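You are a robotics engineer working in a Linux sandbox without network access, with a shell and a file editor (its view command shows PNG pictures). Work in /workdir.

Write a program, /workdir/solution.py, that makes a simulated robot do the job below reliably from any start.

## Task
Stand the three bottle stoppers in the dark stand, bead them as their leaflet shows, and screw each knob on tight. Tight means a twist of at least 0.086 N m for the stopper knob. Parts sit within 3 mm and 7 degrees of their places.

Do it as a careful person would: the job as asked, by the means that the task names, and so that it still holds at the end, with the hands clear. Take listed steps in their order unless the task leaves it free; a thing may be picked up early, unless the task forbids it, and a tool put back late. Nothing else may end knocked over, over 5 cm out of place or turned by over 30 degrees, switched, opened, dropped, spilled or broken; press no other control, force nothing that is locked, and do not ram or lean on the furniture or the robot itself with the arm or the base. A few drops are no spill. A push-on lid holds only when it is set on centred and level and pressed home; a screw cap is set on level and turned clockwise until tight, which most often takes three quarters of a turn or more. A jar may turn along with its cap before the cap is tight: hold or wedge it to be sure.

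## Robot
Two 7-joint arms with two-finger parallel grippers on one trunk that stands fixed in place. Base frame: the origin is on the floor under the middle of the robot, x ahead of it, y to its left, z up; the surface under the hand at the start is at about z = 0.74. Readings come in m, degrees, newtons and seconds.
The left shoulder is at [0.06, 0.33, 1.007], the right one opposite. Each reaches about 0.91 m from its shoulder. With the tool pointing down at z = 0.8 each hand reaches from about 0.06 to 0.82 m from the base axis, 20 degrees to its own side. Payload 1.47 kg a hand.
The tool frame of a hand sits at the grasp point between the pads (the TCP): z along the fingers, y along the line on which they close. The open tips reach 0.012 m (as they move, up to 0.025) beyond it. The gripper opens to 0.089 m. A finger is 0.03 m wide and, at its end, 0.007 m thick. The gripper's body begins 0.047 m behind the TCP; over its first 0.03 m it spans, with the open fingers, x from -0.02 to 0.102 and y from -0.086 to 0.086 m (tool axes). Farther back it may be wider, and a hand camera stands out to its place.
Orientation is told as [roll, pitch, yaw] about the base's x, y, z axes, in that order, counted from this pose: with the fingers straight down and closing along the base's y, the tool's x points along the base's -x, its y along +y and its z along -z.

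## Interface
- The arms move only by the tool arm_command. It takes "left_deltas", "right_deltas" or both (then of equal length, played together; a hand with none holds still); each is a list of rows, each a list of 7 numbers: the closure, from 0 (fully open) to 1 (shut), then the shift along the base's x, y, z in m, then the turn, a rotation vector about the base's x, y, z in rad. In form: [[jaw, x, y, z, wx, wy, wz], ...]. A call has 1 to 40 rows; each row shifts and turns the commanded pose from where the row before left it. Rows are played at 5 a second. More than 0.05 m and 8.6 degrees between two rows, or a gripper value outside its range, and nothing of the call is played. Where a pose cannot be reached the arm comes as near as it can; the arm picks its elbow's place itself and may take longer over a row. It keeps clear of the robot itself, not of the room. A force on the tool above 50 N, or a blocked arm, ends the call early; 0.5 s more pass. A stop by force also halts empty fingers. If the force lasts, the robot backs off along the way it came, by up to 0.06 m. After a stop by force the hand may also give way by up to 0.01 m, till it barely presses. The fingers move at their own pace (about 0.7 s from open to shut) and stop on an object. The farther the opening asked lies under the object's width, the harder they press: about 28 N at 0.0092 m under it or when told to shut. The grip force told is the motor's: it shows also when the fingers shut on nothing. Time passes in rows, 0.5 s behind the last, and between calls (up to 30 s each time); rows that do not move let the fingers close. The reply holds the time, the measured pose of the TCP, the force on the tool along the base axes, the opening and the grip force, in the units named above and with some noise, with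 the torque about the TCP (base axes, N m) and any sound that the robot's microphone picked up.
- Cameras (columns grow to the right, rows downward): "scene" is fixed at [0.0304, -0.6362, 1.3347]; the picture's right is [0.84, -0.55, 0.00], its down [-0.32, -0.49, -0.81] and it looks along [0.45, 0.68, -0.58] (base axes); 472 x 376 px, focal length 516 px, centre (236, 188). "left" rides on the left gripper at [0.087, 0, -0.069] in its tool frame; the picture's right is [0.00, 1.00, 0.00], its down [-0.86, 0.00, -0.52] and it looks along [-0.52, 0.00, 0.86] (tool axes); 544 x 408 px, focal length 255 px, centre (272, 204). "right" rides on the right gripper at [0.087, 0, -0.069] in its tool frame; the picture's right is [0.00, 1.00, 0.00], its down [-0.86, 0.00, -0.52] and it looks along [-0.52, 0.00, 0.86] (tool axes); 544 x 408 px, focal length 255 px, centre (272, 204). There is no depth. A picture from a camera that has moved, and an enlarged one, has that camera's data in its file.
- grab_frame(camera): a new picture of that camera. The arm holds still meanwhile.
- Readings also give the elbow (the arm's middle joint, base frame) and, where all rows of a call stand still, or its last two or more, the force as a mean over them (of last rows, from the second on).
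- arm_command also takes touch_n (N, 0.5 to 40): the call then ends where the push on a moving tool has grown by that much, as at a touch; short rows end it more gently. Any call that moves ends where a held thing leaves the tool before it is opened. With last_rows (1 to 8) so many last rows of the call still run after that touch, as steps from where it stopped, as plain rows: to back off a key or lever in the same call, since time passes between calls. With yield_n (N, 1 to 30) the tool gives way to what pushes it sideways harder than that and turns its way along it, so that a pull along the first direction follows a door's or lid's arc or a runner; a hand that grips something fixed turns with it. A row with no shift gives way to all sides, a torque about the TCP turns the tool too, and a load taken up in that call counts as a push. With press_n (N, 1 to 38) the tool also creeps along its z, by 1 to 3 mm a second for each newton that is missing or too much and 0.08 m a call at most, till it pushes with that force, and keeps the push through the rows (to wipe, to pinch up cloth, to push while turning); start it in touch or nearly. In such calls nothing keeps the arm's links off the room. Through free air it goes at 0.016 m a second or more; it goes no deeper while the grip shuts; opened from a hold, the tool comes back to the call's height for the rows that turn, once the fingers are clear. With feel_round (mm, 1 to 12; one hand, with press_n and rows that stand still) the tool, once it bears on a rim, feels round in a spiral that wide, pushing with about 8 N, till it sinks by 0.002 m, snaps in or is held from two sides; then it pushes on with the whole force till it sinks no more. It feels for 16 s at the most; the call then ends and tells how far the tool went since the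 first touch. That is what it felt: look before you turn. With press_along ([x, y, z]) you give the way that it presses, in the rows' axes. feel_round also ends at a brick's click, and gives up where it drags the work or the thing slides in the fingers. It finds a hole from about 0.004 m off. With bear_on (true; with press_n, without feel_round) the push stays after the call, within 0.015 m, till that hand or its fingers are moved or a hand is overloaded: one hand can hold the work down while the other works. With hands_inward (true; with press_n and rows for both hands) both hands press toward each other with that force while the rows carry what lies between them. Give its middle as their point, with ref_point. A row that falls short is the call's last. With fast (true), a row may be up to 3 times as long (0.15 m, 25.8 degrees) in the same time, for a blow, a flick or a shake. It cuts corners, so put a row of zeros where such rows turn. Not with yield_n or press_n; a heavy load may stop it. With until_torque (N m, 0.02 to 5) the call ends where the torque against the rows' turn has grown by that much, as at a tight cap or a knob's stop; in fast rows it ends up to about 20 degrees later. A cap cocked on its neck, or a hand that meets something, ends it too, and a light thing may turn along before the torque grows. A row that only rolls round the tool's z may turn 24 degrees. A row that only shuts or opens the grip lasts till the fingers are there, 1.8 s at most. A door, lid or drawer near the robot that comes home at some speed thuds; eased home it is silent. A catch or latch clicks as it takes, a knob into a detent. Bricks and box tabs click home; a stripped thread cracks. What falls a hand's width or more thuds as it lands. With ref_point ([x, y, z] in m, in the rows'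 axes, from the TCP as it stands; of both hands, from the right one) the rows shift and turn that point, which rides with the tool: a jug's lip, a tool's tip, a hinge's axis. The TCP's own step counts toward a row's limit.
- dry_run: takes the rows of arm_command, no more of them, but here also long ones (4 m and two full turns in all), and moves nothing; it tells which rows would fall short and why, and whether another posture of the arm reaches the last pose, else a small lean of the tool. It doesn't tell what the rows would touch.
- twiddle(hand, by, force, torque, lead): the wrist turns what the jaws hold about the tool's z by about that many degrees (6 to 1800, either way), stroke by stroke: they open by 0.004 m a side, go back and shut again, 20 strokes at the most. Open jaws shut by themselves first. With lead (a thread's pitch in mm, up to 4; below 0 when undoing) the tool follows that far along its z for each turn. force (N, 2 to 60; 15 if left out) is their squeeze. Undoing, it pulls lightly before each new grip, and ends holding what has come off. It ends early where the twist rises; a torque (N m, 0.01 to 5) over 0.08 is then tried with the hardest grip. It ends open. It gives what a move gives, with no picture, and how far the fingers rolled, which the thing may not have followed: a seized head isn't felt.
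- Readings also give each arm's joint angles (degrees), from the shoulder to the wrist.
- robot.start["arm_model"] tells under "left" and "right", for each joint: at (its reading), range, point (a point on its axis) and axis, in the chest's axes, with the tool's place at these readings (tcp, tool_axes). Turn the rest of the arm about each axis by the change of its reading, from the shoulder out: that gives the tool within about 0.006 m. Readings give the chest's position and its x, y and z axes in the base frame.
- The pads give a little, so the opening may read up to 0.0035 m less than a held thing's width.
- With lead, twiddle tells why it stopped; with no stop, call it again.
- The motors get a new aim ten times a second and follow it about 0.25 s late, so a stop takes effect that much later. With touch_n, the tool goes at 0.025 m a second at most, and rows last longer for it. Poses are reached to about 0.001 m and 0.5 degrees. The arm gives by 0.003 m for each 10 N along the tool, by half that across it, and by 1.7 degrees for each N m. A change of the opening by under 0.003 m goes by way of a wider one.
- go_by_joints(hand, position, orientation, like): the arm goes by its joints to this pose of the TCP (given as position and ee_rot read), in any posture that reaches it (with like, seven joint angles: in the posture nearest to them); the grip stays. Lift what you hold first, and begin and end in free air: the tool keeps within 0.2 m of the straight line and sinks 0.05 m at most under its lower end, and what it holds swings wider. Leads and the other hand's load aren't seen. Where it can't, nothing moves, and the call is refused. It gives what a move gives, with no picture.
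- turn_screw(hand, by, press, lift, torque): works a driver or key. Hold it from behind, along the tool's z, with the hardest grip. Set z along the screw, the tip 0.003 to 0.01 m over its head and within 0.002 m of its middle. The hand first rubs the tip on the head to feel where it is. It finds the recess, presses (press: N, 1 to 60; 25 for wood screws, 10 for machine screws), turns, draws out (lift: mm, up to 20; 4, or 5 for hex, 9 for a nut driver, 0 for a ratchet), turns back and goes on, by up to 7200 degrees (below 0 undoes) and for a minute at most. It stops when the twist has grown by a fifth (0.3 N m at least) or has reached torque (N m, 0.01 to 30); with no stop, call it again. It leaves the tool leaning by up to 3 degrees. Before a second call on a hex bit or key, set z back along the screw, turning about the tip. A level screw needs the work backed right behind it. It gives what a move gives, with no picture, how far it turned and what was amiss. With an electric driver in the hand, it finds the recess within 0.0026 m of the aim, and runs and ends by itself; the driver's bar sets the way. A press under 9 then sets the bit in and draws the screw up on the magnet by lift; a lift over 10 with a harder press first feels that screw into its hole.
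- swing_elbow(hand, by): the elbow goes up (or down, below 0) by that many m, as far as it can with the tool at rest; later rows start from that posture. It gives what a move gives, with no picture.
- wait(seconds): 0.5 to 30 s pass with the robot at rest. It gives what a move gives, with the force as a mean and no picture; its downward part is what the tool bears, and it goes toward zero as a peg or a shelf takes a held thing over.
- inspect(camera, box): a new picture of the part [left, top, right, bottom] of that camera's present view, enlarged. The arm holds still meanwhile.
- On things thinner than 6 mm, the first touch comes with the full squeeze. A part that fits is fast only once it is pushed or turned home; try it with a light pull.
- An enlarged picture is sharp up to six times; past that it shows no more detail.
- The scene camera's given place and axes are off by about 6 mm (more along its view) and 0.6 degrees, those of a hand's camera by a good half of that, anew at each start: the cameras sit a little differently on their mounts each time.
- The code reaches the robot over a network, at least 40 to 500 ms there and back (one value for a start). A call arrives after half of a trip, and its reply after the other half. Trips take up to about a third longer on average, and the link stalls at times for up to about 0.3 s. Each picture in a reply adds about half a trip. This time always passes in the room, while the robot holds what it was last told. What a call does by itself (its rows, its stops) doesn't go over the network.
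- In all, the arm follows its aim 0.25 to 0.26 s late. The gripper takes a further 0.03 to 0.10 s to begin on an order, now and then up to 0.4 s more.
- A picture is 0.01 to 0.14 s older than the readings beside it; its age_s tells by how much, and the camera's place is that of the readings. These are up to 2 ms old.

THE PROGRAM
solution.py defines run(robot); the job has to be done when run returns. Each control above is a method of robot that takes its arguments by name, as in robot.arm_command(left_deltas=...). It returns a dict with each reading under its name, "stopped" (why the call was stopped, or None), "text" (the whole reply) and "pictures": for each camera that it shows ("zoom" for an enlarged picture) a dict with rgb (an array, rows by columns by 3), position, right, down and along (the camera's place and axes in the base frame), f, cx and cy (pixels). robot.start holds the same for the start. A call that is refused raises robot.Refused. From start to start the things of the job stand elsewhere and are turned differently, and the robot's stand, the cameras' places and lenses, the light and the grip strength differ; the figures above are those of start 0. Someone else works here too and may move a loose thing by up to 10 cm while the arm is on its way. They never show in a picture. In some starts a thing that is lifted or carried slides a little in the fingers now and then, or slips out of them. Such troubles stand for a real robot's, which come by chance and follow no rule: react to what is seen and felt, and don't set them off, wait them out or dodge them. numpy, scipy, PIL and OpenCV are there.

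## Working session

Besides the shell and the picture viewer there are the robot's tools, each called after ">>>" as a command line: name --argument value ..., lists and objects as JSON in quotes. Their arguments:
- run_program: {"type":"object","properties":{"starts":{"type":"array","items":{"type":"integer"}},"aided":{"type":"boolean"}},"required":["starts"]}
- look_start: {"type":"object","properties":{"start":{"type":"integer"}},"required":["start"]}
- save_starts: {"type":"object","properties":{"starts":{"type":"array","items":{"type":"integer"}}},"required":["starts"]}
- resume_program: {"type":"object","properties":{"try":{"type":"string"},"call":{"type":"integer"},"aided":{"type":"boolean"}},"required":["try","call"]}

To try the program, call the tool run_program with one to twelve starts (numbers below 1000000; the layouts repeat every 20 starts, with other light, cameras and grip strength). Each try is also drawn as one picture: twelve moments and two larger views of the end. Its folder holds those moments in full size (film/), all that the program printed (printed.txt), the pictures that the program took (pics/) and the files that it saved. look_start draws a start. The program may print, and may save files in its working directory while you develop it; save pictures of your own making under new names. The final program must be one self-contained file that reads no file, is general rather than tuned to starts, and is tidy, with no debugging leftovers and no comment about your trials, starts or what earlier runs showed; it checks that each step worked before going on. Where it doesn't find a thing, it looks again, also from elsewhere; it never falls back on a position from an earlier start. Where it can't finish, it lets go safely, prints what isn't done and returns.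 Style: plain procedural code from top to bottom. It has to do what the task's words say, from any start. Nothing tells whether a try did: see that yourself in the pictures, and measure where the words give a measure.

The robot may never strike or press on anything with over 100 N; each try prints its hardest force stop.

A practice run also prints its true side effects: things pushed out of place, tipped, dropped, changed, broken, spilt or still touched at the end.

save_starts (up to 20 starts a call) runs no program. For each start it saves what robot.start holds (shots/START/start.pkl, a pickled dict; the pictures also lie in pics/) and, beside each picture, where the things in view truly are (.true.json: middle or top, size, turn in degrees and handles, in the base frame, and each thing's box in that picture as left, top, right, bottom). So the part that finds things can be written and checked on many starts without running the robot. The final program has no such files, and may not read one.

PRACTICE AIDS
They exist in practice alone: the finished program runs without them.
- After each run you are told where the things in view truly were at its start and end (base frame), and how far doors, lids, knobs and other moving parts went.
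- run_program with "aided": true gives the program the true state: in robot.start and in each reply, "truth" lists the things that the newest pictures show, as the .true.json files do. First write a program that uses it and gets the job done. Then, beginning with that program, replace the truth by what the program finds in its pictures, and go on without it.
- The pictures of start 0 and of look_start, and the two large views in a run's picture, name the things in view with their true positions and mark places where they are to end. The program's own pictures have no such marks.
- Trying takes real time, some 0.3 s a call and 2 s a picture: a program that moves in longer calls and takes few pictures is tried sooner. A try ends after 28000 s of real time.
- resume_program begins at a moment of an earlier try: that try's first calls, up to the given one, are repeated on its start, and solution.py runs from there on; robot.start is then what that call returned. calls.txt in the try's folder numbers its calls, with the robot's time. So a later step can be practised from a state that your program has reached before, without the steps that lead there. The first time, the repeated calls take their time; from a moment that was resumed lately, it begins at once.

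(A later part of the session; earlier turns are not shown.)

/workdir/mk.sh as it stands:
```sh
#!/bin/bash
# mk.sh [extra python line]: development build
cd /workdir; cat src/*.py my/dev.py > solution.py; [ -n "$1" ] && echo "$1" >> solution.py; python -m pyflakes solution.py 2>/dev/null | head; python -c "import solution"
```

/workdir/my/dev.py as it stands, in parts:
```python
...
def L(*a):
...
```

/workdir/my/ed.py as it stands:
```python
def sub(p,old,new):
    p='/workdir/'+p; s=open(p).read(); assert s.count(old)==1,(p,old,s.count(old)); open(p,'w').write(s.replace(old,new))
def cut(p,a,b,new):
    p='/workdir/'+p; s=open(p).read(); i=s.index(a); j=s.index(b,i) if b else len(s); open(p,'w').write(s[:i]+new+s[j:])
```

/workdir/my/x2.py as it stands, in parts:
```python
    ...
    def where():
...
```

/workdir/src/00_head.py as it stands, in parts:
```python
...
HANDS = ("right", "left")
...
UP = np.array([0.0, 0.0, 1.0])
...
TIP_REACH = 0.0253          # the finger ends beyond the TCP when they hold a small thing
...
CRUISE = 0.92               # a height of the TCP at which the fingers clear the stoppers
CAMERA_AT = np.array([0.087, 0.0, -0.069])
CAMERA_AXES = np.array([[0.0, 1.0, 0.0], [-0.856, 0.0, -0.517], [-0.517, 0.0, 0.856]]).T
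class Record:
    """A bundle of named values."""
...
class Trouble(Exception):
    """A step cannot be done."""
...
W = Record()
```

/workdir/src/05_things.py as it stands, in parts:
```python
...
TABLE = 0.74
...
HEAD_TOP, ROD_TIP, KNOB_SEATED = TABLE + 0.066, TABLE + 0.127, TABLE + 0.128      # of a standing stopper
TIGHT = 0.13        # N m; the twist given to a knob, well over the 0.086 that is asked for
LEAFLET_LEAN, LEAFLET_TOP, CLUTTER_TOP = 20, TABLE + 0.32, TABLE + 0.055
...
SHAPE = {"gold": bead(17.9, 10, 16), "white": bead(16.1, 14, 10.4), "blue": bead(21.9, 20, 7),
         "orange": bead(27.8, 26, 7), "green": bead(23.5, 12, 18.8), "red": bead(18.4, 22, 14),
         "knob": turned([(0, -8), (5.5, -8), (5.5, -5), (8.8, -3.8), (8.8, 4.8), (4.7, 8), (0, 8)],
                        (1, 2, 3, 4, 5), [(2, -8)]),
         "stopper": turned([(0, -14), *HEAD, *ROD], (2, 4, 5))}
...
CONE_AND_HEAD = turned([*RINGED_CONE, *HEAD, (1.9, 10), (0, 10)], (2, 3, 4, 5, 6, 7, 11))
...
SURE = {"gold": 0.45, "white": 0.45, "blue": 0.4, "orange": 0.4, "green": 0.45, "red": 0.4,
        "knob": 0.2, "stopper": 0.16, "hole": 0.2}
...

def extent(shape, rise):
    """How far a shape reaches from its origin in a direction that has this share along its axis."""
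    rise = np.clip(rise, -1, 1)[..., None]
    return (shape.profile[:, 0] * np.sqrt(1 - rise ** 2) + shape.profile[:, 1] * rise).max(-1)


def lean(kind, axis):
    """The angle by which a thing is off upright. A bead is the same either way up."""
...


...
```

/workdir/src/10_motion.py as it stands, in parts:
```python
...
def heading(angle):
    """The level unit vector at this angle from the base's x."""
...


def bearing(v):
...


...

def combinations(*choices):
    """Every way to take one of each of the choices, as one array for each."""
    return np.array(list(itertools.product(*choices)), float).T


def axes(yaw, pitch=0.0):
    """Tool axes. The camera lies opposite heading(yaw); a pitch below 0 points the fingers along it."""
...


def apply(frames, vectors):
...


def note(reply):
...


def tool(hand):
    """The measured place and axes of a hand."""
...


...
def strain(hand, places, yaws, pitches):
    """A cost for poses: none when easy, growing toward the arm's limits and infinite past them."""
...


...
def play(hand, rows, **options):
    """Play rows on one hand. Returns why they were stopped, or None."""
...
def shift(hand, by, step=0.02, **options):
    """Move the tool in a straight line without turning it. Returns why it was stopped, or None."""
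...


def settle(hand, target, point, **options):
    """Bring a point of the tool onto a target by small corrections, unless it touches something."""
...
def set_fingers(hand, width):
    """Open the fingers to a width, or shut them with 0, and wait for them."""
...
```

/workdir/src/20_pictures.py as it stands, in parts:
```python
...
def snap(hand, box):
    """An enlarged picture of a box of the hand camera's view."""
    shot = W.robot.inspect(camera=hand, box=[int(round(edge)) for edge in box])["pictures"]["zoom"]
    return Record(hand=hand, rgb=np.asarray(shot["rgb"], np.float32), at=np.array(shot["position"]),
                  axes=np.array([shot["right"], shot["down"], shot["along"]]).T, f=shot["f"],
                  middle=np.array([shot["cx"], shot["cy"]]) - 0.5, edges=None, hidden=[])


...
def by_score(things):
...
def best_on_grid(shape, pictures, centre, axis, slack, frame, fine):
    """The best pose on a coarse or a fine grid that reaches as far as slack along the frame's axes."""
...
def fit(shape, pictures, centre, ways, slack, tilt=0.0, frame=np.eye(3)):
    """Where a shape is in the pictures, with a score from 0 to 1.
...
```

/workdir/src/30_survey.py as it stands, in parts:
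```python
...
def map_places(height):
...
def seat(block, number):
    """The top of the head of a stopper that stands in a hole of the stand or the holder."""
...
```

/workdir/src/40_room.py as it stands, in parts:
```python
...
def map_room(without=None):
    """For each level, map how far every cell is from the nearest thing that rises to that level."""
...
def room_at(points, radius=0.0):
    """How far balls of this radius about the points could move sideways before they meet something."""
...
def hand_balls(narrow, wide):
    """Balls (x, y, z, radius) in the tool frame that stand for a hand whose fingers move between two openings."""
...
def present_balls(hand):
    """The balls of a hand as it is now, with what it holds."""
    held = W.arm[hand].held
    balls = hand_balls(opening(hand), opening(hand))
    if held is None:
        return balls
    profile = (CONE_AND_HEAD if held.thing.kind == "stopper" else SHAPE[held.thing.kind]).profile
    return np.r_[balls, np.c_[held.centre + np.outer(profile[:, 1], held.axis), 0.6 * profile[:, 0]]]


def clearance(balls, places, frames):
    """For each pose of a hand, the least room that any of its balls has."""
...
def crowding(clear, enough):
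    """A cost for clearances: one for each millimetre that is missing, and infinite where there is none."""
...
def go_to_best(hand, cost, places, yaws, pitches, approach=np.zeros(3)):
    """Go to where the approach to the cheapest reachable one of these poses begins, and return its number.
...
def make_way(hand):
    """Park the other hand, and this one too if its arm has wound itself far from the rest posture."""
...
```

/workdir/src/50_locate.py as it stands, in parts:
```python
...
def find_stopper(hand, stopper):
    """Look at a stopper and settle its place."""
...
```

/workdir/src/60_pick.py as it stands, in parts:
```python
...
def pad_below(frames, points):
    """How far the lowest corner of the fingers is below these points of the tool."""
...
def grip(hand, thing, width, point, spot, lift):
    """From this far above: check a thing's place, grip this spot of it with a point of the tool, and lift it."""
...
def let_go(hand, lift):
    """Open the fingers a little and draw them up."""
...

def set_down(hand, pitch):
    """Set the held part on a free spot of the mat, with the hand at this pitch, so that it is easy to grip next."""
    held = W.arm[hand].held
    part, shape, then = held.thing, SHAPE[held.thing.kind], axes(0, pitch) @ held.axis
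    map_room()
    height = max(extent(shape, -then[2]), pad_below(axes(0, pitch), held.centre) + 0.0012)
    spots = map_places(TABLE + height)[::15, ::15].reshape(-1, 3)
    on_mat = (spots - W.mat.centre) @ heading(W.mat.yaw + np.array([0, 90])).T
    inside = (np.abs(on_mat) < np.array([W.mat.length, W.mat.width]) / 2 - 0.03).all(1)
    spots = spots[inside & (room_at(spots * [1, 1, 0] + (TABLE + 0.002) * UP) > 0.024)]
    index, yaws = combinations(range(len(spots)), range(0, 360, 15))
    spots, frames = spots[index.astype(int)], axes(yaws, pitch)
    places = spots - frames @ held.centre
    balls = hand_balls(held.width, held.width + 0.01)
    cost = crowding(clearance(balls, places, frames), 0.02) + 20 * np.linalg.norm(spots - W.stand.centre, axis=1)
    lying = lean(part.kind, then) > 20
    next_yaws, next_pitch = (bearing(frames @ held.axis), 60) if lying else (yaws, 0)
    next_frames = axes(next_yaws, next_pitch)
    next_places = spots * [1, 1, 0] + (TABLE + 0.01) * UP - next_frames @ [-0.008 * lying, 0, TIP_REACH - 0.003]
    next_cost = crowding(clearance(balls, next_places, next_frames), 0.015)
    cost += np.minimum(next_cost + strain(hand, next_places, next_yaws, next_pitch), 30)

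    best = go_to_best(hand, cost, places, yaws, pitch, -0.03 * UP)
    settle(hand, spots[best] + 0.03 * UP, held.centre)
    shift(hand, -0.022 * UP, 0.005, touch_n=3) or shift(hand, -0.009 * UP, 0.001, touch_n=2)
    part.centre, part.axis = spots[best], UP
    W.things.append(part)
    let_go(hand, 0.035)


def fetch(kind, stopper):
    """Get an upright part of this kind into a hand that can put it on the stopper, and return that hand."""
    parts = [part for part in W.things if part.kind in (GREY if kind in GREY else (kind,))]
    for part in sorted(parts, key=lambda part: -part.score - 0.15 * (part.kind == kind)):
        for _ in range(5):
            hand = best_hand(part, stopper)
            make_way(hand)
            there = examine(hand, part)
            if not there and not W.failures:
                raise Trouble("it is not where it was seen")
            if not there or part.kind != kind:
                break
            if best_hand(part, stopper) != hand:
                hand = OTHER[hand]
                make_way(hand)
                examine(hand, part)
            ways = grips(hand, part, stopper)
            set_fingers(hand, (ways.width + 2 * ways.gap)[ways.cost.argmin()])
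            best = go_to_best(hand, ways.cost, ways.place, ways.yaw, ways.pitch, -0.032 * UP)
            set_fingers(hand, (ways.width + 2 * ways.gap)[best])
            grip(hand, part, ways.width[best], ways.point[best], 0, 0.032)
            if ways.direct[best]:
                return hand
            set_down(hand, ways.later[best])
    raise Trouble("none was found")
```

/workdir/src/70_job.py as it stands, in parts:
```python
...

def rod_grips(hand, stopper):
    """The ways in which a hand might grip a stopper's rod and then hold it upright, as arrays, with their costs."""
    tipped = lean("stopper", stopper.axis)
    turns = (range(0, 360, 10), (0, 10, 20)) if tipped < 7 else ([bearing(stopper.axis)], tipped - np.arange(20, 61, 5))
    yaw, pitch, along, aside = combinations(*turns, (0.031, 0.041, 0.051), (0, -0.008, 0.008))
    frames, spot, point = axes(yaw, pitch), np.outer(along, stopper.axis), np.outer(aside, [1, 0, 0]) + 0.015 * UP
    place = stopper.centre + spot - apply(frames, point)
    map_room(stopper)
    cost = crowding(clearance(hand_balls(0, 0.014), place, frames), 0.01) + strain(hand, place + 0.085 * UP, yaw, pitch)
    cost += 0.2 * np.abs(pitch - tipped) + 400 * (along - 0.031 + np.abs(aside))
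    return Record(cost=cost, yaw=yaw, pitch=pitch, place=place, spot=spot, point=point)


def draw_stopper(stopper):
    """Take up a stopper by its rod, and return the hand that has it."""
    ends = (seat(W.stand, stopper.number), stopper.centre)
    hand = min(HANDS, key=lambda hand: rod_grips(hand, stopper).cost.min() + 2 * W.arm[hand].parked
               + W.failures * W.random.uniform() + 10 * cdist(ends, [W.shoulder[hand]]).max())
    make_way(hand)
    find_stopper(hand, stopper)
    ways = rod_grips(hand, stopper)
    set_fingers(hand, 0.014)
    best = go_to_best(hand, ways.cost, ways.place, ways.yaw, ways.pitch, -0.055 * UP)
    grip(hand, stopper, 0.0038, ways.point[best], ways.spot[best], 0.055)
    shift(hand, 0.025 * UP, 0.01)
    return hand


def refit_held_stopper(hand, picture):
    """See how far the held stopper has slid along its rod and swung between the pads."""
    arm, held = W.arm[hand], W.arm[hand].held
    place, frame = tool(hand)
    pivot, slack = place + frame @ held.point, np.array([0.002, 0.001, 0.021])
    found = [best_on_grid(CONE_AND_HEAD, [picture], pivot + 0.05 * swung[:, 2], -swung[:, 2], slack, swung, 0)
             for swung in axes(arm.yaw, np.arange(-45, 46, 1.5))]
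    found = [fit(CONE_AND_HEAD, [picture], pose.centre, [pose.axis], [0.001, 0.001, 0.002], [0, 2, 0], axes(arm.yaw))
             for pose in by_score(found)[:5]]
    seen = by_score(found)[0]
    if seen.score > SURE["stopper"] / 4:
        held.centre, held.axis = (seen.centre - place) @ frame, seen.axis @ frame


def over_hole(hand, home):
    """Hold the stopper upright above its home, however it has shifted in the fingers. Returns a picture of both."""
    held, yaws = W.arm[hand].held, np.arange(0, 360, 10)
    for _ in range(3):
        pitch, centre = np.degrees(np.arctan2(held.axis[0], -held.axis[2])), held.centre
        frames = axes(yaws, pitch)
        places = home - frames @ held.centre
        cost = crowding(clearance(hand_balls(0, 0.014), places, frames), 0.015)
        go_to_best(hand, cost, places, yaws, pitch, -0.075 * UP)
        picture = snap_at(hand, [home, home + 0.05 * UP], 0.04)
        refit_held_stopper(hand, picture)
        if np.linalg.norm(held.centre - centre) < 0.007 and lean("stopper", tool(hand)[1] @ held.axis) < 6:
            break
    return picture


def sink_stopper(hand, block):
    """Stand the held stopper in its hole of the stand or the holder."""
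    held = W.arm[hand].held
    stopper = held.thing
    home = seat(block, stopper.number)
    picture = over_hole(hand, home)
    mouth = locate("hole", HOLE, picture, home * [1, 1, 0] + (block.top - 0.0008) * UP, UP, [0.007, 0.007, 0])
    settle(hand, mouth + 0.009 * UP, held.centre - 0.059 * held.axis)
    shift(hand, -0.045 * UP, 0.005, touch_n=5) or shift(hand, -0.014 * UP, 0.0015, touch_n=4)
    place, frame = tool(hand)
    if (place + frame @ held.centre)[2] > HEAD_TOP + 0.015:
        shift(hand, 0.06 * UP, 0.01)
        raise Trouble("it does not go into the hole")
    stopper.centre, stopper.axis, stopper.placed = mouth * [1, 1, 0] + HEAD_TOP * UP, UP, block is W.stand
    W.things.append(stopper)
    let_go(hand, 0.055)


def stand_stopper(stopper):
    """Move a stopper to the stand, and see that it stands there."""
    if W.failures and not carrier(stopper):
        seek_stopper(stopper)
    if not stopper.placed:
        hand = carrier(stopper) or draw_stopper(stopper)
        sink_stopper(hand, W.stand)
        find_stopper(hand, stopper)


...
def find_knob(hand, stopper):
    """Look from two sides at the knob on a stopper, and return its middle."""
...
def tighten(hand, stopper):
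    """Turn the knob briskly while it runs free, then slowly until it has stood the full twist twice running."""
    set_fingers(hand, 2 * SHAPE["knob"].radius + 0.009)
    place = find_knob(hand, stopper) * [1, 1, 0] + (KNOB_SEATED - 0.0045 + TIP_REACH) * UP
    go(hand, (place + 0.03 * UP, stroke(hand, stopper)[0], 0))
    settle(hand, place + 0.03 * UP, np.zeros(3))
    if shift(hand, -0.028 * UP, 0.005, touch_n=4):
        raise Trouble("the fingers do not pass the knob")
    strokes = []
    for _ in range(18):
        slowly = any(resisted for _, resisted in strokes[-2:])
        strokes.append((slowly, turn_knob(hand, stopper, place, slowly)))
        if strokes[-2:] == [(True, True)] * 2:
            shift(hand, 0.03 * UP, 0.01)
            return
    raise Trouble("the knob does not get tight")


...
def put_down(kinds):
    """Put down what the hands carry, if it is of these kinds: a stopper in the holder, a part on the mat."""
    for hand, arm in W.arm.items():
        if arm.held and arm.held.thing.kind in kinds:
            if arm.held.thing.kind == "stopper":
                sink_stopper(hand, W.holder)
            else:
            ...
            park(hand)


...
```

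```bash
cd /workdir/my && cat > e1.py <<'EOF'
from ed import *
sub('src/00_head.py','CAMERA_AT = np.array([0.087, 0.0, -0.069])','CAMERA_AT = np.array([0.0867, 0.0, -0.0691])')
sub('src/00_head.py','CAMERA_AT = np','FLATTEST = -61              # the lowest pitch at which a hand can stand a stopper in its hole\nCAMERA_AT = np')
sub('src/20_pictures.py','''    shot = W.robot.inspect(camera=hand, box=[int(round(edge)) for edge in box])["pictures"]["zoom"]
    return Record(hand=hand, rgb=np.asarray(shot["rgb"], np.float32), at=np.array(shot["position"]),
''','''    shot = note(W.robot.inspect(camera=hand, box=[int(round(edge)) for edge in box]))["pictures"]["zoom"]
    tcp, frame = tool(hand)
    return Record(hand=hand, rgb=np.asarray(shot["rgb"], np.float32), at=tcp + frame @ CAMERA_AT,
''')
sub('src/05_things.py','''def extent(shape, rise):''','''def body(thing):
    """The shape of the bulk of a thing."""
    return CONE_AND_HEAD if thing.kind == "stopper" else SHAPE[thing.kind]


def extent(shape, rise):''')
sub('src/05_things.py','''TIGHT = 0.13 ''','''LYING = 80          # the lean of a stopper that lies on the mat
TIGHT = 0.13 ''')
sub('src/40_room.py','''(CONE_AND_HEAD if held.thing.kind == "stopper" else SHAPE[held.thing.kind]).profile''','body(held.thing).profile')
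cut('src/60_pick.py','def set_down(','def fetch(','''def set_down(hand, pitch):
    """Set the held thing on a free spot of the mat, with the hand at this pitch, so that it is easy to grip next."""
    held = W.arm[hand].held
    thing, shape, then = held.thing, body(held.thing), axes(0, pitch) @ held.axis
    map_room()
    height = max(extent(shape, -then[2]), pad_below(axes(0, pitch), held.centre) + 0.0012)
    spots = map_places(TABLE + height)[::15, ::15].reshape(-1, 3)
    on_mat = (spots - W.mat.centre) @ heading(W.mat.yaw + np.array([0, 90])).T
    inside = (np.abs(on_mat) < np.array([W.mat.length, W.mat.width]) / 2 - 0.03).all(1)
    spots = spots[inside & (room_at(at_height(spots, TABLE + 0.002)) > 0.024)]
    index, yaws = combinations(range(len(spots)), range(0, 360, 15))
    spots, frames = spots[index.astype(int)], axes(yaws, pitch)
    places, ways = spots - frames @ held.centre, frames @ held.axis

    balls = hand_balls(held.width, held.width + 0.01)
    spines = at_height(spots[:, None] + shape.profile[:, 1:] * ways[:, None], TABLE + 0.002)
    cost = crowding(clearance(balls, places, frames), 0.02) + 20 * np.linalg.norm(spots - W.stand.centre, axis=1)
    cost += crowding((room_at(spines) - shape.profile[:, 0]).min(1), 0.01)
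    lying = lean(thing.kind, then) > 20
    next_yaws, next_pitch = (bearing(ways), 60) if lying else (yaws, 0)
    next_frames = axes(next_yaws, next_pitch)
    next_spots = spots + 0.031 * ways if thing.kind == "stopper" else at_height(spots, TABLE + 0.01)
    next_places = next_spots - next_frames @ [-0.008 * lying, 0, TIP_REACH - 0.003]
    next_cost = crowding(clearance(balls, next_places, next_frames), 0.015)
    cost += np.minimum(next_cost + strain(hand, next_places, next_yaws, next_pitch), 30)

    best = go_to_best(hand, cost, places, yaws, pitch, -0.03 * UP)
    settle(hand, spots[best] + 0.03 * UP, held.centre)
    shift(hand, -0.022 * UP, 0.005, touch_n=3) or shift(hand, -0.009 * UP, 0.001, touch_n=2)
    thing.centre, thing.axis = spots[best], ways[best] if thing.kind == "stopper" else UP
    W.things.append(thing)
    let_go(hand, 0.035)


''')
sub('src/10_motion.py','''def combinations(''','''def at_height(places, height):
    return places * [1, 1, 0] + height * UP


def combinations(''')
cut('src/70_job.py','def rod_grips(','def over_hole(','''def rod_grips(hand, stopper):
    """The ways in which a hand might grip a stopper's rod, as arrays, with their costs."""
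    tipped = lean("stopper", stopper.axis)
    yaws, pitches, depths = range(0, 360, 10), (0, 10, 20), [0.01]
    if tipped >= 7:
        yaws, pitches, depths = [bearing(stopper.axis)], tipped - np.arange(20, 111, 5), (0.01, 0.0045)
    yaw, pitch, deep, along, aside = combinations(yaws, pitches, depths, (0.031, 0.041, 0.051), (0, -0.008, 0.008))
    frames, spot, point = axes(yaw, pitch), np.outer(along, stopper.axis), np.c_[aside, 0 * aside, TIP_REACH - deep]
    place = stopper.centre + spot - apply(frames, point)
    map_room(stopper)
    wide, narrow = (crowding(clearance(hand_balls(0, width), place, frames), 0.01) for width in (0.014, 0.009))
    cost = np.minimum(wide, narrow + 6) + strain(hand, place + 0.085 * UP, yaw, pitch)
    cost += 0.2 * np.abs(pitch - tipped) + 15 * (pitch - tipped < FLATTEST) + 400 * (along + np.abs(aside) - deep)
    return Record(cost=cost, yaw=yaw, pitch=pitch, place=place, spot=spot, point=point,
                  opening=np.where(np.isfinite(wide), 0.014, 0.009))


def draw_stopper(stopper):
    """Take up a stopper by its rod, and return the hand that has it."""
    ends = (seat(W.stand, stopper.number), stopper.centre)
    hand = min(HANDS, key=lambda hand: rod_grips(hand, stopper).cost.min() + 2 * W.arm[hand].parked
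               + W.failures * W.random.uniform() + 10 * cdist(ends, [W.shoulder[hand]]).max())
    make_way(hand)
    find_stopper(hand, stopper)
    ways = rod_grips(hand, stopper)
    set_fingers(hand, ways.opening[ways.cost.argmin()])
    best = go_to_best(hand, ways.cost, ways.place, ways.yaw, ways.pitch, -0.055 * UP)
    set_fingers(hand, ways.opening[best])
    grip(hand, stopper, 0.0038, ways.point[best], ways.spot[best], 0.055)
    shift(hand, 0.025 * UP, 0.01)
    return hand


def refit_held_stopper(hand, picture):
    """See how far the held stopper has slid along its rod and swung between the pads. In doubt, it has not."""
    arm, held = W.arm[hand], W.arm[hand].held
    place, frame = tool(hand)
    pivot, slack = place + frame @ held.point, np.array([0.002, 0.001, 0.021])
    unmoved = Record(centre=place + frame @ held.centre, axis=frame @ held.axis)
    found = [best_on_grid(CONE_AND_HEAD, [picture], pivot + 0.05 * swung[:, 2], -swung[:, 2], slack, swung, 0)
             for swung in axes(arm.yaw, np.arange(-45, 46, 1.5))]
    found = [fit(CONE_AND_HEAD, [picture], pose.centre, [pose.axis], [0.001, 0.001, 0.002], [0, 2, 0], axes(arm.yaw))
             for pose in [unmoved, *by_score(found)[:5]]]
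    found[0].score *= 1.2
    seen = by_score(found)[0]
    if seen.score > SURE["stopper"] / 4:
        held.centre, held.axis = (seen.centre - place) @ frame, seen.axis @ frame


def upright_pitch(hand):
    """The pitch at which a hand holds its stopper upright."""
    axis = W.arm[hand].held.axis
    return np.degrees(np.arctan2(axis[0], -axis[2]))


''')
sub('src/70_job.py','np.degrees(np.arctan2(held.axis[0], -held.axis[2])), held.centre','upright_pitch(hand), held.centre')
sub('src/70_job.py','home * [1, 1, 0] + (block.top - 0.0008) * UP','at_height(home, block.top - 0.0008)')
sub('src/70_job.py','mouth * [1, 1, 0] + HEAD_TOP * UP','at_height(mouth, HEAD_TOP)')
sub('src/70_job.py','find_knob(hand, stopper) * [1, 1, 0] + (KNOB_SEATED - 0.0045 + TIP_REACH) * UP','at_height(find_knob(hand, stopper), KNOB_SEATED - 0.0045 + TIP_REACH)')
sub('src/70_job.py','''    """Move a stopper to the stand, and see that it stands there."""''','''    """Move a stopper to the stand and see that it stands there. From an awkward grip it is first laid on the mat."""''')
sub('src/70_job.py','''        sink_stopper(hand, W.stand)
''','''        if upright_pitch(hand) < FLATTEST:
            set_down(hand, upright_pitch(hand) + LYING)
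            hand = draw_stopper(stopper)
        sink_stopper(hand, W.stand)
''')
sub('src/70_job.py','''if it is of these kinds: a stopper in the holder, a part on the mat."""''','''if it is of these kinds: a stopper in the holder if it can, else on the mat."""''')
sub('src/70_job.py','''            if arm.held.thing.kind == "stopper":
''','''            if arm.held.thing.kind == "stopper" and upright_pitch(hand) >= FLATTEST:
''')
EOF
python e1.py && cd .. && cat src/*.py > /tmp/s.py && awk 'length>120' /tmp/s.py && python my/undef.py /tmp/s.py | grep -v unused | head; grep -n '\[1, 1, 0\]' /tmp/s.py; sed -n 1,12p runs/036_start210/calls.txt | cut -c1-200; grep -rn "inspect" my/*.py | head
```

```text
163:    return places * [1, 1, 0] + height * UP
1 3.9 s go_by_joints
2 7.2 s go_by_joints
3 9.4 s arm_command
4 9.6 s inspect
5 12.0 s arm_command
6 12.2 s inspect
7 14.3 s arm_command
8 14.5 s inspect
9 16.9 s arm_command
10 17.2 s inspect
11 20.2 s arm_command
12 21.3 s go_by_joints
my/e1.py:4:sub('src/20_pictures.py','''    shot = W.robot.inspect(camera=hand, box=[int(round(edge)) for edge in box])["pictures"]["zoom"]
my/e1.py:6:''','''    shot = note(W.robot.inspect(camera=hand, box=[int(round(edge)) for edge in box]))["pictures"]["zoom"]
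my/ends.py:10:        if c=='inspect':
my/lib0.py:39:    return robot.inspect(camera=h,box=[int(u-a),int(v-b),int(u+a),int(v+b)])['pictures']['zoom']
```

```bash
cd /workdir/my && cat > e1.py <<'EOF'
from ed import *
sub('src/70_job.py','np.minimum(wide, narrow + 6)','np.minimum(wide, narrow + 2)')
sub('src/70_job.py','np.where(np.isfinite(wide), 0.014, 0.009)','np.where(wide <= narrow + 2, 0.014, 0.009)')
EOF
python e1.py; cat > inj2.py <<'EOF'
ONLY = ['finding', 'standing']
_DONE = set()
def _rng(): return np.random.default_rng(int(W.now['time'] * 1000) + int(W.stand.centre[0] * 1e5))
_sink0, _snap1 = sink_stopper, snap
def snap_check():
    for hand in HANDS:
        p = snap(hand, [200, 100, 300, 175]); r = W.robot.last
        L('bias', hand, (np.array(r['pictures']['zoom']['position']) - p.at) * 1000, hand + '_position' in r)
def sink_stopper(hand, block):
    arm = W.arm[hand]; stopper = arm.held.thing
    if stopper.number in _DONE: return _sink0(hand, block)
    _DONE.add(stopper.number); rng = _rng()
    if stopper.number == 0: snap_check()
    way = (seat(W.stand, stopper.number) - stopper.centre) * [1, 1, 0]
    part = rng.uniform(0.15, 0.95); n = max(2, int(np.linalg.norm(way) / 0.04) + 1); k = max(1, round(part * n * 2))
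    arm.held = None; arm.jaw = 0.8
    play(hand, [[1, *(way / n / 2), 0, 0, 0]] * (k - 1) + [[0.8, *(way / n / 2), 0, 0, 0]]); shift(hand, 0.05 * UP)
    raise Trouble('INJECT drop')
EOF
cd .. && ./mk.sh "$(cat my/inj2.py)"
```

```text
(no output)
```

>>> run_program --starts '[160,161,162,163,165,167]' --aided true

```text
start 160: the program ran to its end; ended at 271 s after 192 calls; force stops 0; side effects: stopper is still touched; picture: runs/038_start160/film.png
truly, at the start (base frame, m): dark stopper stand middle [0.391, -0.024, 0.766], turned -98.0 degrees; bottle stopper middle [0.486, 0.039, 0.807], turned -94.0 degrees; gold disc bead middle [0.302, 0.132, 0.745], turned -10.0 degrees; blue ball bead middle [0.333, -0.27, 0.75], turned 160.0 degrees; gold disc bead middle [0.427, 0.276, 0.754], turned 28.0 degrees; white ball bead middle [0.442, -0.264, 0.747], turned -90.0 degrees; bottle stopper middle [0.482, -0.013, 0.807], turned -94.0 degrees; white ball bead middle [0.312, -0.085, 0.747], turned 117.0 degrees; orange ball bead middle [0.552, -0.178, 0.753], turned 108.0 degrees; white ball bead middle [0.26, 0.085, 0.747], turned 79.0 degrees; bottle stopper middle [0.479, -0.065, 0.807], turned -94.0 degrees; green ring bead middle [0.297, -0.006, 0.746], turned -90.0 degrees; gold disc bead middle [0.3, 0.2, 0.745], turned -123.0 degrees; red barrel bead middle [0.422, -0.192, 0.76], turned 138.0 degrees; gold disc bead middle [0.24, 0.04, 0.745], turned 37.0 degrees; stopper knob middle [0.573, -0.064, 0.748], turned 4.0 degrees
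truly, at the end (base frame, m): dark stopper stand middle [0.39, -0.024, 0.766], turned -97.0 degrees; bottle stopper middle [0.678, 0.429, 1.059], turned -96.0 degrees; gold disc bead middle [0.302, 0.132, 0.745], turned -10.0 degrees; blue ball bead middle [0.333, -0.27, 0.75], turned 160.0 degrees; gold disc bead middle [0.427, 0.276, 0.754], turned 28.0 degrees; white ball bead middle [0.442, -0.264, 0.747], turned -90.0 degrees; bottle stopper middle [0.482, -0.013, 0.807], turned -94.0 degrees; white ball bead middle [0.312, -0.085, 0.747], turned 117.0 degrees; orange ball bead middle [0.552, -0.178, 0.753], turned 108.0 degrees; white ball bead middle [0.26, 0.085, 0.747], turned 79.0 degrees; bottle stopper middle [0.479, -0.065, 0.807], turned -94.0 degrees; green ring bead middle [0.297, -0.006, 0.746], turned -90.0 degrees; gold disc bead middle [0.3, 0.2, 0.745], turned -123.0 degrees; red barrel bead middle [0.422, -0.192, 0.76], turned 138.0 degrees; gold disc bead middle [0.24, 0.04, 0.745], turned 37.0 degrees; stopper knob middle [0.573, -0.064, 0.748], turned 4.0 degrees
standing stopper 1: INJECT drop
standing stopper 1: no clear pose is in reach
standing stopper 1: it found no way there; nothing moved
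standing stopper 1: row 1 steps farther than a row can; nothing moved
standing stopper 1: row 1 steps farther than a row can; nothing moved
Not done: standing stopper 1, standing stopper 2, standing stopper 3, gold bead on stopper 1, white bead on stopper 2, green bead on stopper 3, blue bead on stopper 1, orange bead on stopper 2, gold bead on stopper 3, gold bead on stopper 1, white bead on stopper 2, red bead on stopper 3, white bead on stopper 1, gold bead on stopper 3, knob on stopper 1, knob on stopper 2, knob on stopper 3
time 270.3 calls 188 real 342 MB 334

start 161: the program ran to its end; ended at 813 s after 524 calls; force stops 0; side effects: none; picture: runs/038_start161/film.png
truly, at the start (base frame, m): dark stopper stand middle [0.405, -0.043, 0.766], turned -91.0 degrees; bottle stopper middle [0.495, -0.003, 0.807], turned -76.0 degrees; gold disc bead middle [0.631, 0.187, 0.745], turned -48.0 degrees; blue ball bead middle [0.316, -0.138, 0.75], turned -25.0 degrees; gold disc bead middle [0.271, 0.002, 0.745], turned 85.0 degrees; white ball bead middle [0.293, -0.321, 0.747], turned -125.0 degrees; bottle stopper middle [0.507, -0.053, 0.807], turned -76.0 degrees; white ball bead middle [0.502, 0.223, 0.747], turned 70.0 degrees; orange ball bead middle [0.533, -0.18, 0.753], turned -44.0 degrees; white ball bead middle [0.227, 0.062, 0.747], turned -133.0 degrees; bottle stopper middle [0.52, -0.103, 0.807], turned -76.0 degrees; green ring bead middle [0.429, -0.331, 0.746], turned -130.0 degrees; gold disc bead middle [0.314, -0.033, 0.745], turned -84.0 degrees; red barrel bead middle [0.401, -0.144, 0.751], turned 138.0 degrees; gold disc bead middle [0.521, -0.23, 0.745], turned -58.0 degrees; stopper knob middle [0.334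, -0.321, 0.748], turned 37.0 degrees
truly, at the end (base frame, m): dark stopper stand middle [0.404, -0.043, 0.766], turned -91.0 degrees; bottle stopper middle [0.405, 0.015, 0.807], turned -36.0 degrees; gold disc bead middle [0.631, 0.187, 0.745], turned -48.0 degrees; blue ball bead middle [0.316, -0.138, 0.75], turned -25.0 degrees; gold disc bead middle [0.271, 0.002, 0.745], turned 85.0 degrees; white ball bead middle [0.293, -0.321, 0.747], turned -125.0 degrees; bottle stopper middle [0.404, -0.044, 0.807], turned 55.0 degrees; white ball bead middle [0.502, 0.223, 0.747], turned 70.0 degrees; orange ball bead middle [0.533, -0.18, 0.753], turned -44.0 degrees; white ball bead middle [0.227, 0.062, 0.747], turned -133.0 degrees; bottle stopper middle [0.451, -0.035, 0.755], turned -47.0 degrees; green ring bead middle [0.429, -0.331, 0.746], turned -130.0 degrees; gold disc bead middle [0.314, -0.033, 0.745], turned -84.0 degrees; gold disc bead middle [0.521, -0.23, 0.745], turned -58.0 degrees; stopper knob middle [0.334, -0.321, 0.748], turned 37.0 degrees; stopper knob middle [0.421, 0.221, 0.748], turned -165.0 degrees
standing stopper 1: INJECT drop
standing stopper 2: INJECT drop
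standing stopper 3: INJECT drop
standing stopper 3: no clear pose is in reach
standing stopper 3: no clear pose is in reach
standing stopper 3: no clear pose is in reach
standing stopper 3: no clear pose is in reach
Not done: standing stopper 3, gold bead on stopper 1, white bead on stopper 2, green bead on stopper 3, blue bead on stopper 1, orange bead on stopper 2, gold bead on stopper 3, gold bead on stopper 1, white bead on stopper 2, red bead on stopper 3, white bead on stopper 1, gold bead on stopper 3, knob on stopper 1, knob on stopper 2, knob on stopper 3
time 813.0 calls 524 real 959 MB 358

start 162: the program ran to its end; ended at 986 s after 573 calls; force stops 0; side effects: none; picture: runs/038_start162/film.png
truly, at the start (base frame, m): dark stopper stand middle [0.5, 0.049, 0.766], turned -92.0 degrees; bottle stopper middle [0.652, 0.122, 0.807], turned -88.0 degrees; gold disc bead middle [0.581, 0.33, 0.745], turned -61.0 degrees; blue ball bead middle [0.393, -0.169, 0.759], turned 152.0 degrees; gold disc bead middle [0.427, 0.01, 0.745], turned 37.0 degrees; white ball bead middle [0.326, 0.03, 0.747], turned 65.0 degrees; bottle stopper middle [0.654, 0.07, 0.807], turned -88.0 degrees; white ball bead middle [0.286, 0.027, 0.747], turned 148.0 degrees; orange ball bead middle [0.653, -0.067, 0.753], turned -97.0 degrees; white ball bead middle [0.45, 0.339, 0.747], turned -123.0 degrees; bottle stopper middle [0.656, 0.018, 0.807], turned -88.0 degrees; green ring bead middle [0.463, -0.185, 0.755], turned -21.0 degrees; gold disc bead middle [0.431, 0.21, 0.754], turned -101.0 degrees; red barrel bead middle [0.424, 0.134, 0.751], turned 166.0 degrees; gold disc bead middle [0.359, 0.081, 0.745], turned 84.0 degrees; stopper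 knob middle [0.401, 0.074, 0.748], turned -142.0 degrees
truly, at the end (base frame, m): dark stopper stand middle [0.498, 0.048, 0.766], turned -92.0 degrees; bottle stopper middle [0.501, 0.106, 0.807], turned -70.0 degrees; gold disc bead middle [0.581, 0.33, 0.745], turned -61.0 degrees; blue ball bead middle [0.392, -0.172, 0.759], turned 149.0 degrees; gold disc bead middle [0.427, 0.01, 0.745], turned 37.0 degrees; white ball bead middle [0.326, 0.03, 0.747], turned 65.0 degrees; bottle stopper middle [0.499, 0.048, 0.807], turned -154.0 degrees; white ball bead middle [0.286, 0.027, 0.747], turned 148.0 degrees; orange ball bead middle [0.653, -0.067, 0.753], turned -97.0 degrees; white ball bead middle [0.45, 0.339, 0.747], turned -123.0 degrees; bottle stopper middle [0.496, -0.009, 0.807], turned -94.0 degrees; green ring bead middle [0.46, -0.192, 0.755], turned -25.0 degrees; gold disc bead middle [0.431, 0.21, 0.754], turned -101.0 degrees; red barrel bead middle [0.424, 0.134, 0.751], turned 166.0 degrees; gold disc bead middle [0.359, 0.081, 0.745], turned 84.0 degrees; stopper knob middle [0.401, 0.074, 0.748], turned -142.0 degrees
standing stopper 1: INJECT drop
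standing stopper 1: the fingers did not get hold of it
standing stopper 2: INJECT drop
standing stopper 3: INJECT drop
standing stopper 3: it slipped out of the fingers
time 985.3 calls 573 real 1107 MB 362

start 163: the program ran to its end; ended at 806 s after 494 calls; force stops 0; side effects: none; picture: runs/038_start163/film.png
truly, at the start (base frame, m): dark stopper stand middle [0.414, 0.0, 0.766], turned -34.0 degrees; bottle stopper middle [0.605, 0.023, 0.807], turned -80.0 degrees; gold disc bead middle [0.507, 0.184, 0.754], turned -13.0 degrees; blue ball bead middle [0.612, 0.135, 0.75], turned -21.0 degrees; gold disc bead middle [0.543, 0.081, 0.745], turned 133.0 degrees; white ball bead middle [0.555, -0.182, 0.747], turned 67.0 degrees; bottle stopper middle [0.614, -0.028, 0.807], turned -80.0 degrees; white ball bead middle [0.654, 0.268, 0.747], turned -68.0 degrees; orange ball bead middle [0.34, -0.226, 0.762], turned 104.0 degrees; white ball bead middle [0.548, 0.018, 0.747], turned 97.0 degrees; bottle stopper middle [0.623, -0.079, 0.807], turned -80.0 degrees; green ring bead middle [0.339, -0.115, 0.751], turned -166.0 degrees; gold disc bead middle [0.398, 0.111, 0.745], turned -88.0 degrees; red barrel bead middle [0.394, -0.058, 0.75], turned 19.0 degrees; gold disc bead middle [0.415, -0.274, 0.745], turned 73.0 degrees; stopper knob middle [0.655, -0.167, 0.748], turned 64.0 degrees
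truly, at the end (base frame, m): dark stopper stand middle [0.409, 0.003, 0.766], turned -34.0 degrees; bottle stopper middle [0.361, 0.035, 0.807], turned 34.0 degrees; gold disc bead middle [0.507, 0.184, 0.754], turned -13.0 degrees; blue ball bead middle [0.612, 0.135, 0.75], turned -21.0 degrees; gold disc bead middle [0.543, 0.081, 0.745], turned 133.0 degrees; white ball bead middle [0.555, -0.182, 0.747], turned 67.0 degrees; bottle stopper middle [0.409, 0.003, 0.807], turned -118.0 degrees; white ball bead middle [0.654, 0.268, 0.747], turned -68.0 degrees; orange ball bead middle [0.34, -0.226, 0.762], turned 104.0 degrees; white ball bead middle [0.548, 0.018, 0.747], turned 97.0 degrees; bottle stopper middle [0.458, -0.029, 0.807], turned 99.0 degrees; green ring bead middle [0.339, -0.115, 0.751], turned -166.0 degrees; gold disc bead middle [0.398, 0.111, 0.745], turned -88.0 degrees; red barrel bead middle [0.394, -0.058, 0.75], turned 19.0 degrees; gold disc bead middle [0.415, -0.274, 0.745], turned 73.0 degrees; stopper knob middle [0.655, -0.167, 0.748], turned 64.0 degrees
standing stopper 1: INJECT drop
standing stopper 2: INJECT drop
standing stopper 3: INJECT drop
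standing stopper 3: the stopper is not where it should be
time 805.3 calls 493 real 929 MB 355

start 165: the program ran to its end; ended at 787 s after 365 calls; force stops 0; side effects: none; picture: runs/038_start165/film.png
truly, at the start (base frame, m): dark stopper stand middle [0.459, -0.057, 0.766], turned -93.0 degrees; bottle stopper middle [0.553, -0.018, 0.807], turned -69.0 degrees; gold disc bead middle [0.315, 0.024, 0.745], turned -62.0 degrees; blue ball bead middle [0.577, -0.215, 0.75], turned -142.0 degrees; gold disc bead middle [0.35, 0.163, 0.754], turned -74.0 degrees; white ball bead middle [0.277, -0.332, 0.747], turned 134.0 degrees; bottle stopper middle [0.572, -0.067, 0.807], turned -69.0 degrees; white ball bead middle [0.635, 0.054, 0.747], turned -179.0 degrees; orange ball bead middle [0.362, -0.016, 0.753], turned -130.0 degrees; white ball bead middle [0.5, 0.231, 0.747], turned -25.0 degrees; bottle stopper middle [0.591, -0.115, 0.807], turned -69.0 degrees; green ring bead middle [0.431, -0.267, 0.755], turned 11.0 degrees; gold disc bead middle [0.358, -0.117, 0.745], turned -134.0 degrees; red barrel bead middle [0.277, -0.214, 0.751], turned -43.0 degrees; gold disc bead middle [0.26, -0.147, 0.745], turned 176.0 degrees; stopper knob middle [0.332, -0.304, 0.748], turned 52.0 degrees
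truly, at the end (base frame, m): dark stopper stand middle [0.456, -0.056, 0.766], turned -91.0 degrees; bottle stopper middle [0.532, -0.072, 0.755], turned -156.0 degrees; gold disc bead middle [0.315, 0.024, 0.745], turned -62.0 degrees; blue ball bead middle [0.577, -0.215, 0.75], turned -142.0 degrees; gold disc bead middle [0.35, 0.163, 0.754], turned -74.0 degrees; white ball bead middle [0.277, -0.332, 0.747], turned 134.0 degrees; bottle stopper middle [0.573, -0.067, 0.807], turned -70.0 degrees; white ball bead middle [0.635, 0.054, 0.747], turned -179.0 degrees; orange ball bead middle [0.362, -0.016, 0.753], turned -130.0 degrees; white ball bead middle [0.5, 0.231, 0.747], turned -25.0 degrees; bottle stopper middle [0.591, -0.115, 0.807], turned -70.0 degrees; green ring bead middle [0.431, -0.267, 0.755], turned 11.0 degrees; gold disc bead middle [0.358, -0.117, 0.745], turned -134.0 degrees; red barrel bead middle [0.277, -0.214, 0.751], turned -43.0 degrees; gold disc bead middle [0.26, -0.147, 0.745], turned 176.0 degrees; stopper knob middle [0.332, -0.304, 0.748], turned 52.0 degrees
standing stopper 1: INJECT drop
standing stopper 1: no clear pose is in reach
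standing stopper 1: no clear pose is in reach
standing stopper 1: no clear pose is in reach
standing stopper 1: the stopper is nowhere to be seen
Not done: standing stopper 1, standing stopper 2, standing stopper 3, gold bead on stopper 1, white bead on stopper 2, green bead on stopper 3, blue bead on stopper 1, orange bead on stopper 2, gold bead on stopper 3, gold bead on stopper 1, white bead on stopper 2, red bead on stopper 3, white bead on stopper 1, gold bead on stopper 3, knob on stopper 1, knob on stopper 2, knob on stopper 3
time 785.9 calls 365 real 866 MB 344

start 167: the program ran to its end; ended at 1170 s after 669 calls; force stops 0; side effects: none; picture: runs/038_start167/film.png
truly, at the start (base frame, m): dark stopper stand middle [0.372, 0.016, 0.766], turned 3.0 degrees; bottle stopper middle [0.593, 0.071, 0.807], turned -89.0 degrees; gold disc bead middle [0.468, 0.167, 0.754], turned -88.0 degrees; blue ball bead middle [0.275, -0.162, 0.75], turned 65.0 degrees; gold disc bead middle [0.296, 0.219, 0.745], turned 130.0 degrees; white ball bead middle [0.374, -0.149, 0.756], turned -107.0 degrees; bottle stopper middle [0.593, 0.019, 0.807], turned -89.0 degrees; white ball bead middle [0.405, 0.134, 0.756], turned -168.0 degrees; orange ball bead middle [0.377, -0.073, 0.753], turned -143.0 degrees; white ball bead middle [0.278, 0.179, 0.747], turned 49.0 degrees; bottle stopper middle [0.594, -0.033, 0.807], turned -89.0 degrees; green ring bead middle [0.534, -0.087, 0.746], turned 31.0 degrees; gold disc bead middle [0.602, 0.172, 0.745], turned 51.0 degrees; red barrel bead middle [0.414, -0.261, 0.751], turned 91.0 degrees; gold disc bead middle [0.527, -0.272, 0.745], turned 29.0 degrees; stopper knob middle [0.589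, -0.161, 0.748], turned -168.0 degrees
truly, at the end (base frame, m): dark stopper stand middle [0.371, 0.016, 0.766], turned 3.0 degrees; bottle stopper middle [0.429, 0.019, 0.807], turned -70.0 degrees; gold disc bead middle [0.468, 0.167, 0.754], turned -88.0 degrees; blue ball bead middle [0.275, -0.162, 0.75], turned 65.0 degrees; white ball bead middle [0.374, -0.149, 0.756], turned -107.0 degrees; bottle stopper middle [0.372, 0.016, 0.807], turned -10.0 degrees; white ball bead middle [0.405, 0.134, 0.756], turned -168.0 degrees; orange ball bead middle [0.377, -0.073, 0.753], turned -143.0 degrees; bottle stopper middle [0.314, 0.014, 0.807], turned -89.0 degrees; gold disc bead middle [0.602, 0.172, 0.745], turned 51.0 degrees; red barrel bead middle [0.414, -0.261, 0.751], turned 91.0 degrees; gold disc bead middle [0.527, -0.272, 0.745], turned 29.0 degrees; stopper knob middle [0.589, -0.161, 0.748], turned -168.0 degrees; stopper knob middle [0.316, 0.086, 0.748], turned 64.0 degrees; bead board middle [0.437, 0.175, 0.747], turned -91.0 degrees; bead board middle [0.425, -0.175, 0.747], turned -92.0 degrees
standing stopper 1: INJECT drop
standing stopper 1: the stopper is nowhere to be seen
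standing stopper 2: INJECT drop
standing stopper 3: INJECT drop
standing stopper 3: the stopper is nowhere to be seen
standing stopper 3: the stopper is nowhere to be seen
time 1169.4 calls 669 real 1366 MB 369
```

```bash
cd /workdir; cut -c1-330 runs/038_start160/log.txt | tail -32; grep -h bias runs/038_*/log.txt
```

```text
   0.0 == finding the things MB 129 real 0
  31.8 survey stand [387. -23.] 82 holder [479. -12.] wh0.77(440,-260) gr0.72(295,-5) wh0.71(310,-81) go0.68(301,132) wh0.68(259,83) kn0.65(571,-62) or0.59(550,-174) go0.59(427,273) kn0.57(224,-122) go0.56(240,41) bl0.56(331,-266) kn0.51(236,-15) go0.49(300,198) re0.35(420,-188) wh0.33(245,389)
  61.2 calib right [ 3.9  0.5  1.3  4.4 -1.1  3.5] [390.5 -24.3 792. ] 82.1
  84.3 calib left [-1.1  1.8 -3.8  4.7 -2.7 -1.3] [390.4 -24.3 792. ] 82.2
  84.3 survey stand [389. -24.] 82 holder [480. -14.] go0.81(301,132) wh0.76(260,84) wh0.76(311,-84) wh0.75(441,-263) go0.71(427,276) gr0.70(296,-7) kn0.67(572,-64) or0.60(551,-177) kn0.59(225,-124) go0.57(240,41) kn0.56(237,-16) bl0.56(332,-270) go0.51(300,200) re0.37(421,-192) wh0.33(246,393) go0.13(440,359) go0.13(434,-15)
  84.3 == standing stopper 1 MB 334 real 122
  99.6   fit#29 find_stopper stopper p16 0.24 moved [3.5 0.6 0. ] lean 0 err [ 0.2 -0.5  0. ]
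 103.1   at draw_stopper left [486.  38. 907.] yaw 179 pitch 0 cost 8.4 off [-0.2 -0.3 -0.2] J [ 21  13  14 112  -4  56  37]
 103.9   fit#30 grip stopper p17 0.23 moved [0.  0.3 0. ] lean 0 err [ 0.3 -0.3  0. ]
 120.1 bias right [-0.5 -0.2 -0.1] False
 120.1 bias left [-1.   1.2  0.4] False
 120.1   SOUND heard: thud
 123.6 !!  standing stopper 1 INJECT drop ['sink_stopper']
 153.3 survey stand [388. -24.] 82 holder [481. -14.] wh0.78(260,84) wh0.76(440,-264) wh0.76(311,-85) go0.74(302,132) gr0.73(297,-7) kn0.66(572,-64) go0.65(427,276) kn0.60(225,-124) or0.58(551,-177) bl0.57(332,-270) kn0.57(237,-16) go0.56(240,41) go0.47(300,200) re0.35(422,-192) wh0.33(246,392) kn0.26(440,75) go0.18(438,14) go0.
 169.8   fit#31 find_stopper stopper p28 -0.05 moved [5.5 2.9 0. ] lean 0
 177.6   fit#32 find_stopper stopper p29 -0.05 moved [ 7.5 -2.4  0. ] lean 0
 223.9   fit#33 find_fallen_stopper rod p40 0.11 moved [  7.2 -16.6  -1. ] lean 76
 236.1   fit#34 find_stopper stopper p41 0.18 moved [0.2 0.3 0. ] lean 76 err [ 0.5 -0.7  1.6]
 243.7   at draw_stopper left [427. 125. 826.] yaw 107 pitch 57 cost 12.4 off [-0.5  1.3 -0.5] J [ 116  -53 -124  141 -115  -16   22]
 244.5   fit#35 grip stopper p42 0.10 moved [ 0.2 -0.1  0. ] lean 76 err [ 0.7 -0.8  1.6]
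 260.3 !!  standing stopper 1 no clear pose is in reach ['sink_stopper', 'sink_stopper', 'over_hole', 'go_to_best', 'go_to_best']
 267.3   REFUSED go_by_joints {'hand': 'left', 'position': [0.33, 0.42, 1.1], 'orientation': [0.0, 0.0, 180.0], 'like': [20, -35, 0, 125, 0, 90, 0]} it found no way there; nothing moved [63.7, 37.9, -121.7, 107.1, -148.7, -94.4, 118.6] [-8.8, -37.3, -6.4, 127.5, -3.8, 89.6, -13.9] [0.1682, 0.2062, 1.2517] [-0.0752, -0.3147, 1.27
 270.3   REFUSED go_by_joints {'hand': 'left', 'position': [0.6783513908871677, 0.4530983667201712, 1.1230964235406595], 'orientation': [-28.369672413571397, 59.8892984134838, 165.2834637389705], 'like': [41.85, 1.4499999999999957, -60.849999999999994, 116.05, -74.35, -2.200000000000003, 59.3]} it found no way there; nothing mov
 270.3   REFUSED arm_command  row 1 steps farther than a row can; nothing moved [48.2, 12.8, -79.9, 113.1, -99.6, -32.5, 78.8] [-8.8, -37.3, -6.4, 127.5, -3.7, 89.7, -13.9] [0.1478, 0.3092, 1.2915] [-0.0752, -0.3147, 1.273]
 270.3   REFUSED arm_command  row 1 steps farther than a row can; nothing moved [48.2, 12.8, -79.9, 113.1, -99.6, -32.5, 78.8] [-8.8, -37.3, -6.4, 127.5, -3.7, 89.7, -13.9] [0.1478, 0.3092, 1.2915] [-0.0752, -0.3147, 1.273]
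 120.1 bias right [-0.5 -0.2 -0.1] False
 120.1 bias left [-1.   1.2  0.4] False
 124.7 bias right [-0.6 -0.2 -0.5] False
 124.7 bias left [-1.1  1.4  0.5] False
 130.0 bias right [ 0.1  0.1 -0.2] False
 130.0 bias left [1.3 0.7 0. ] False
 130.1 bias right [ 0.1  0.2 -0.3] False
 130.1 bias left [ 3.4  0.1 -1.2] False
 155.8 bias right [ 0.1  0.4 -0.7] False
 155.8 bias left [1.3 1.3 0.6] False
 129.4 bias right [ 0.1 -0.3 -0.5] False
 129.4 bias left [-1.3 -0.7  0.3] False
```

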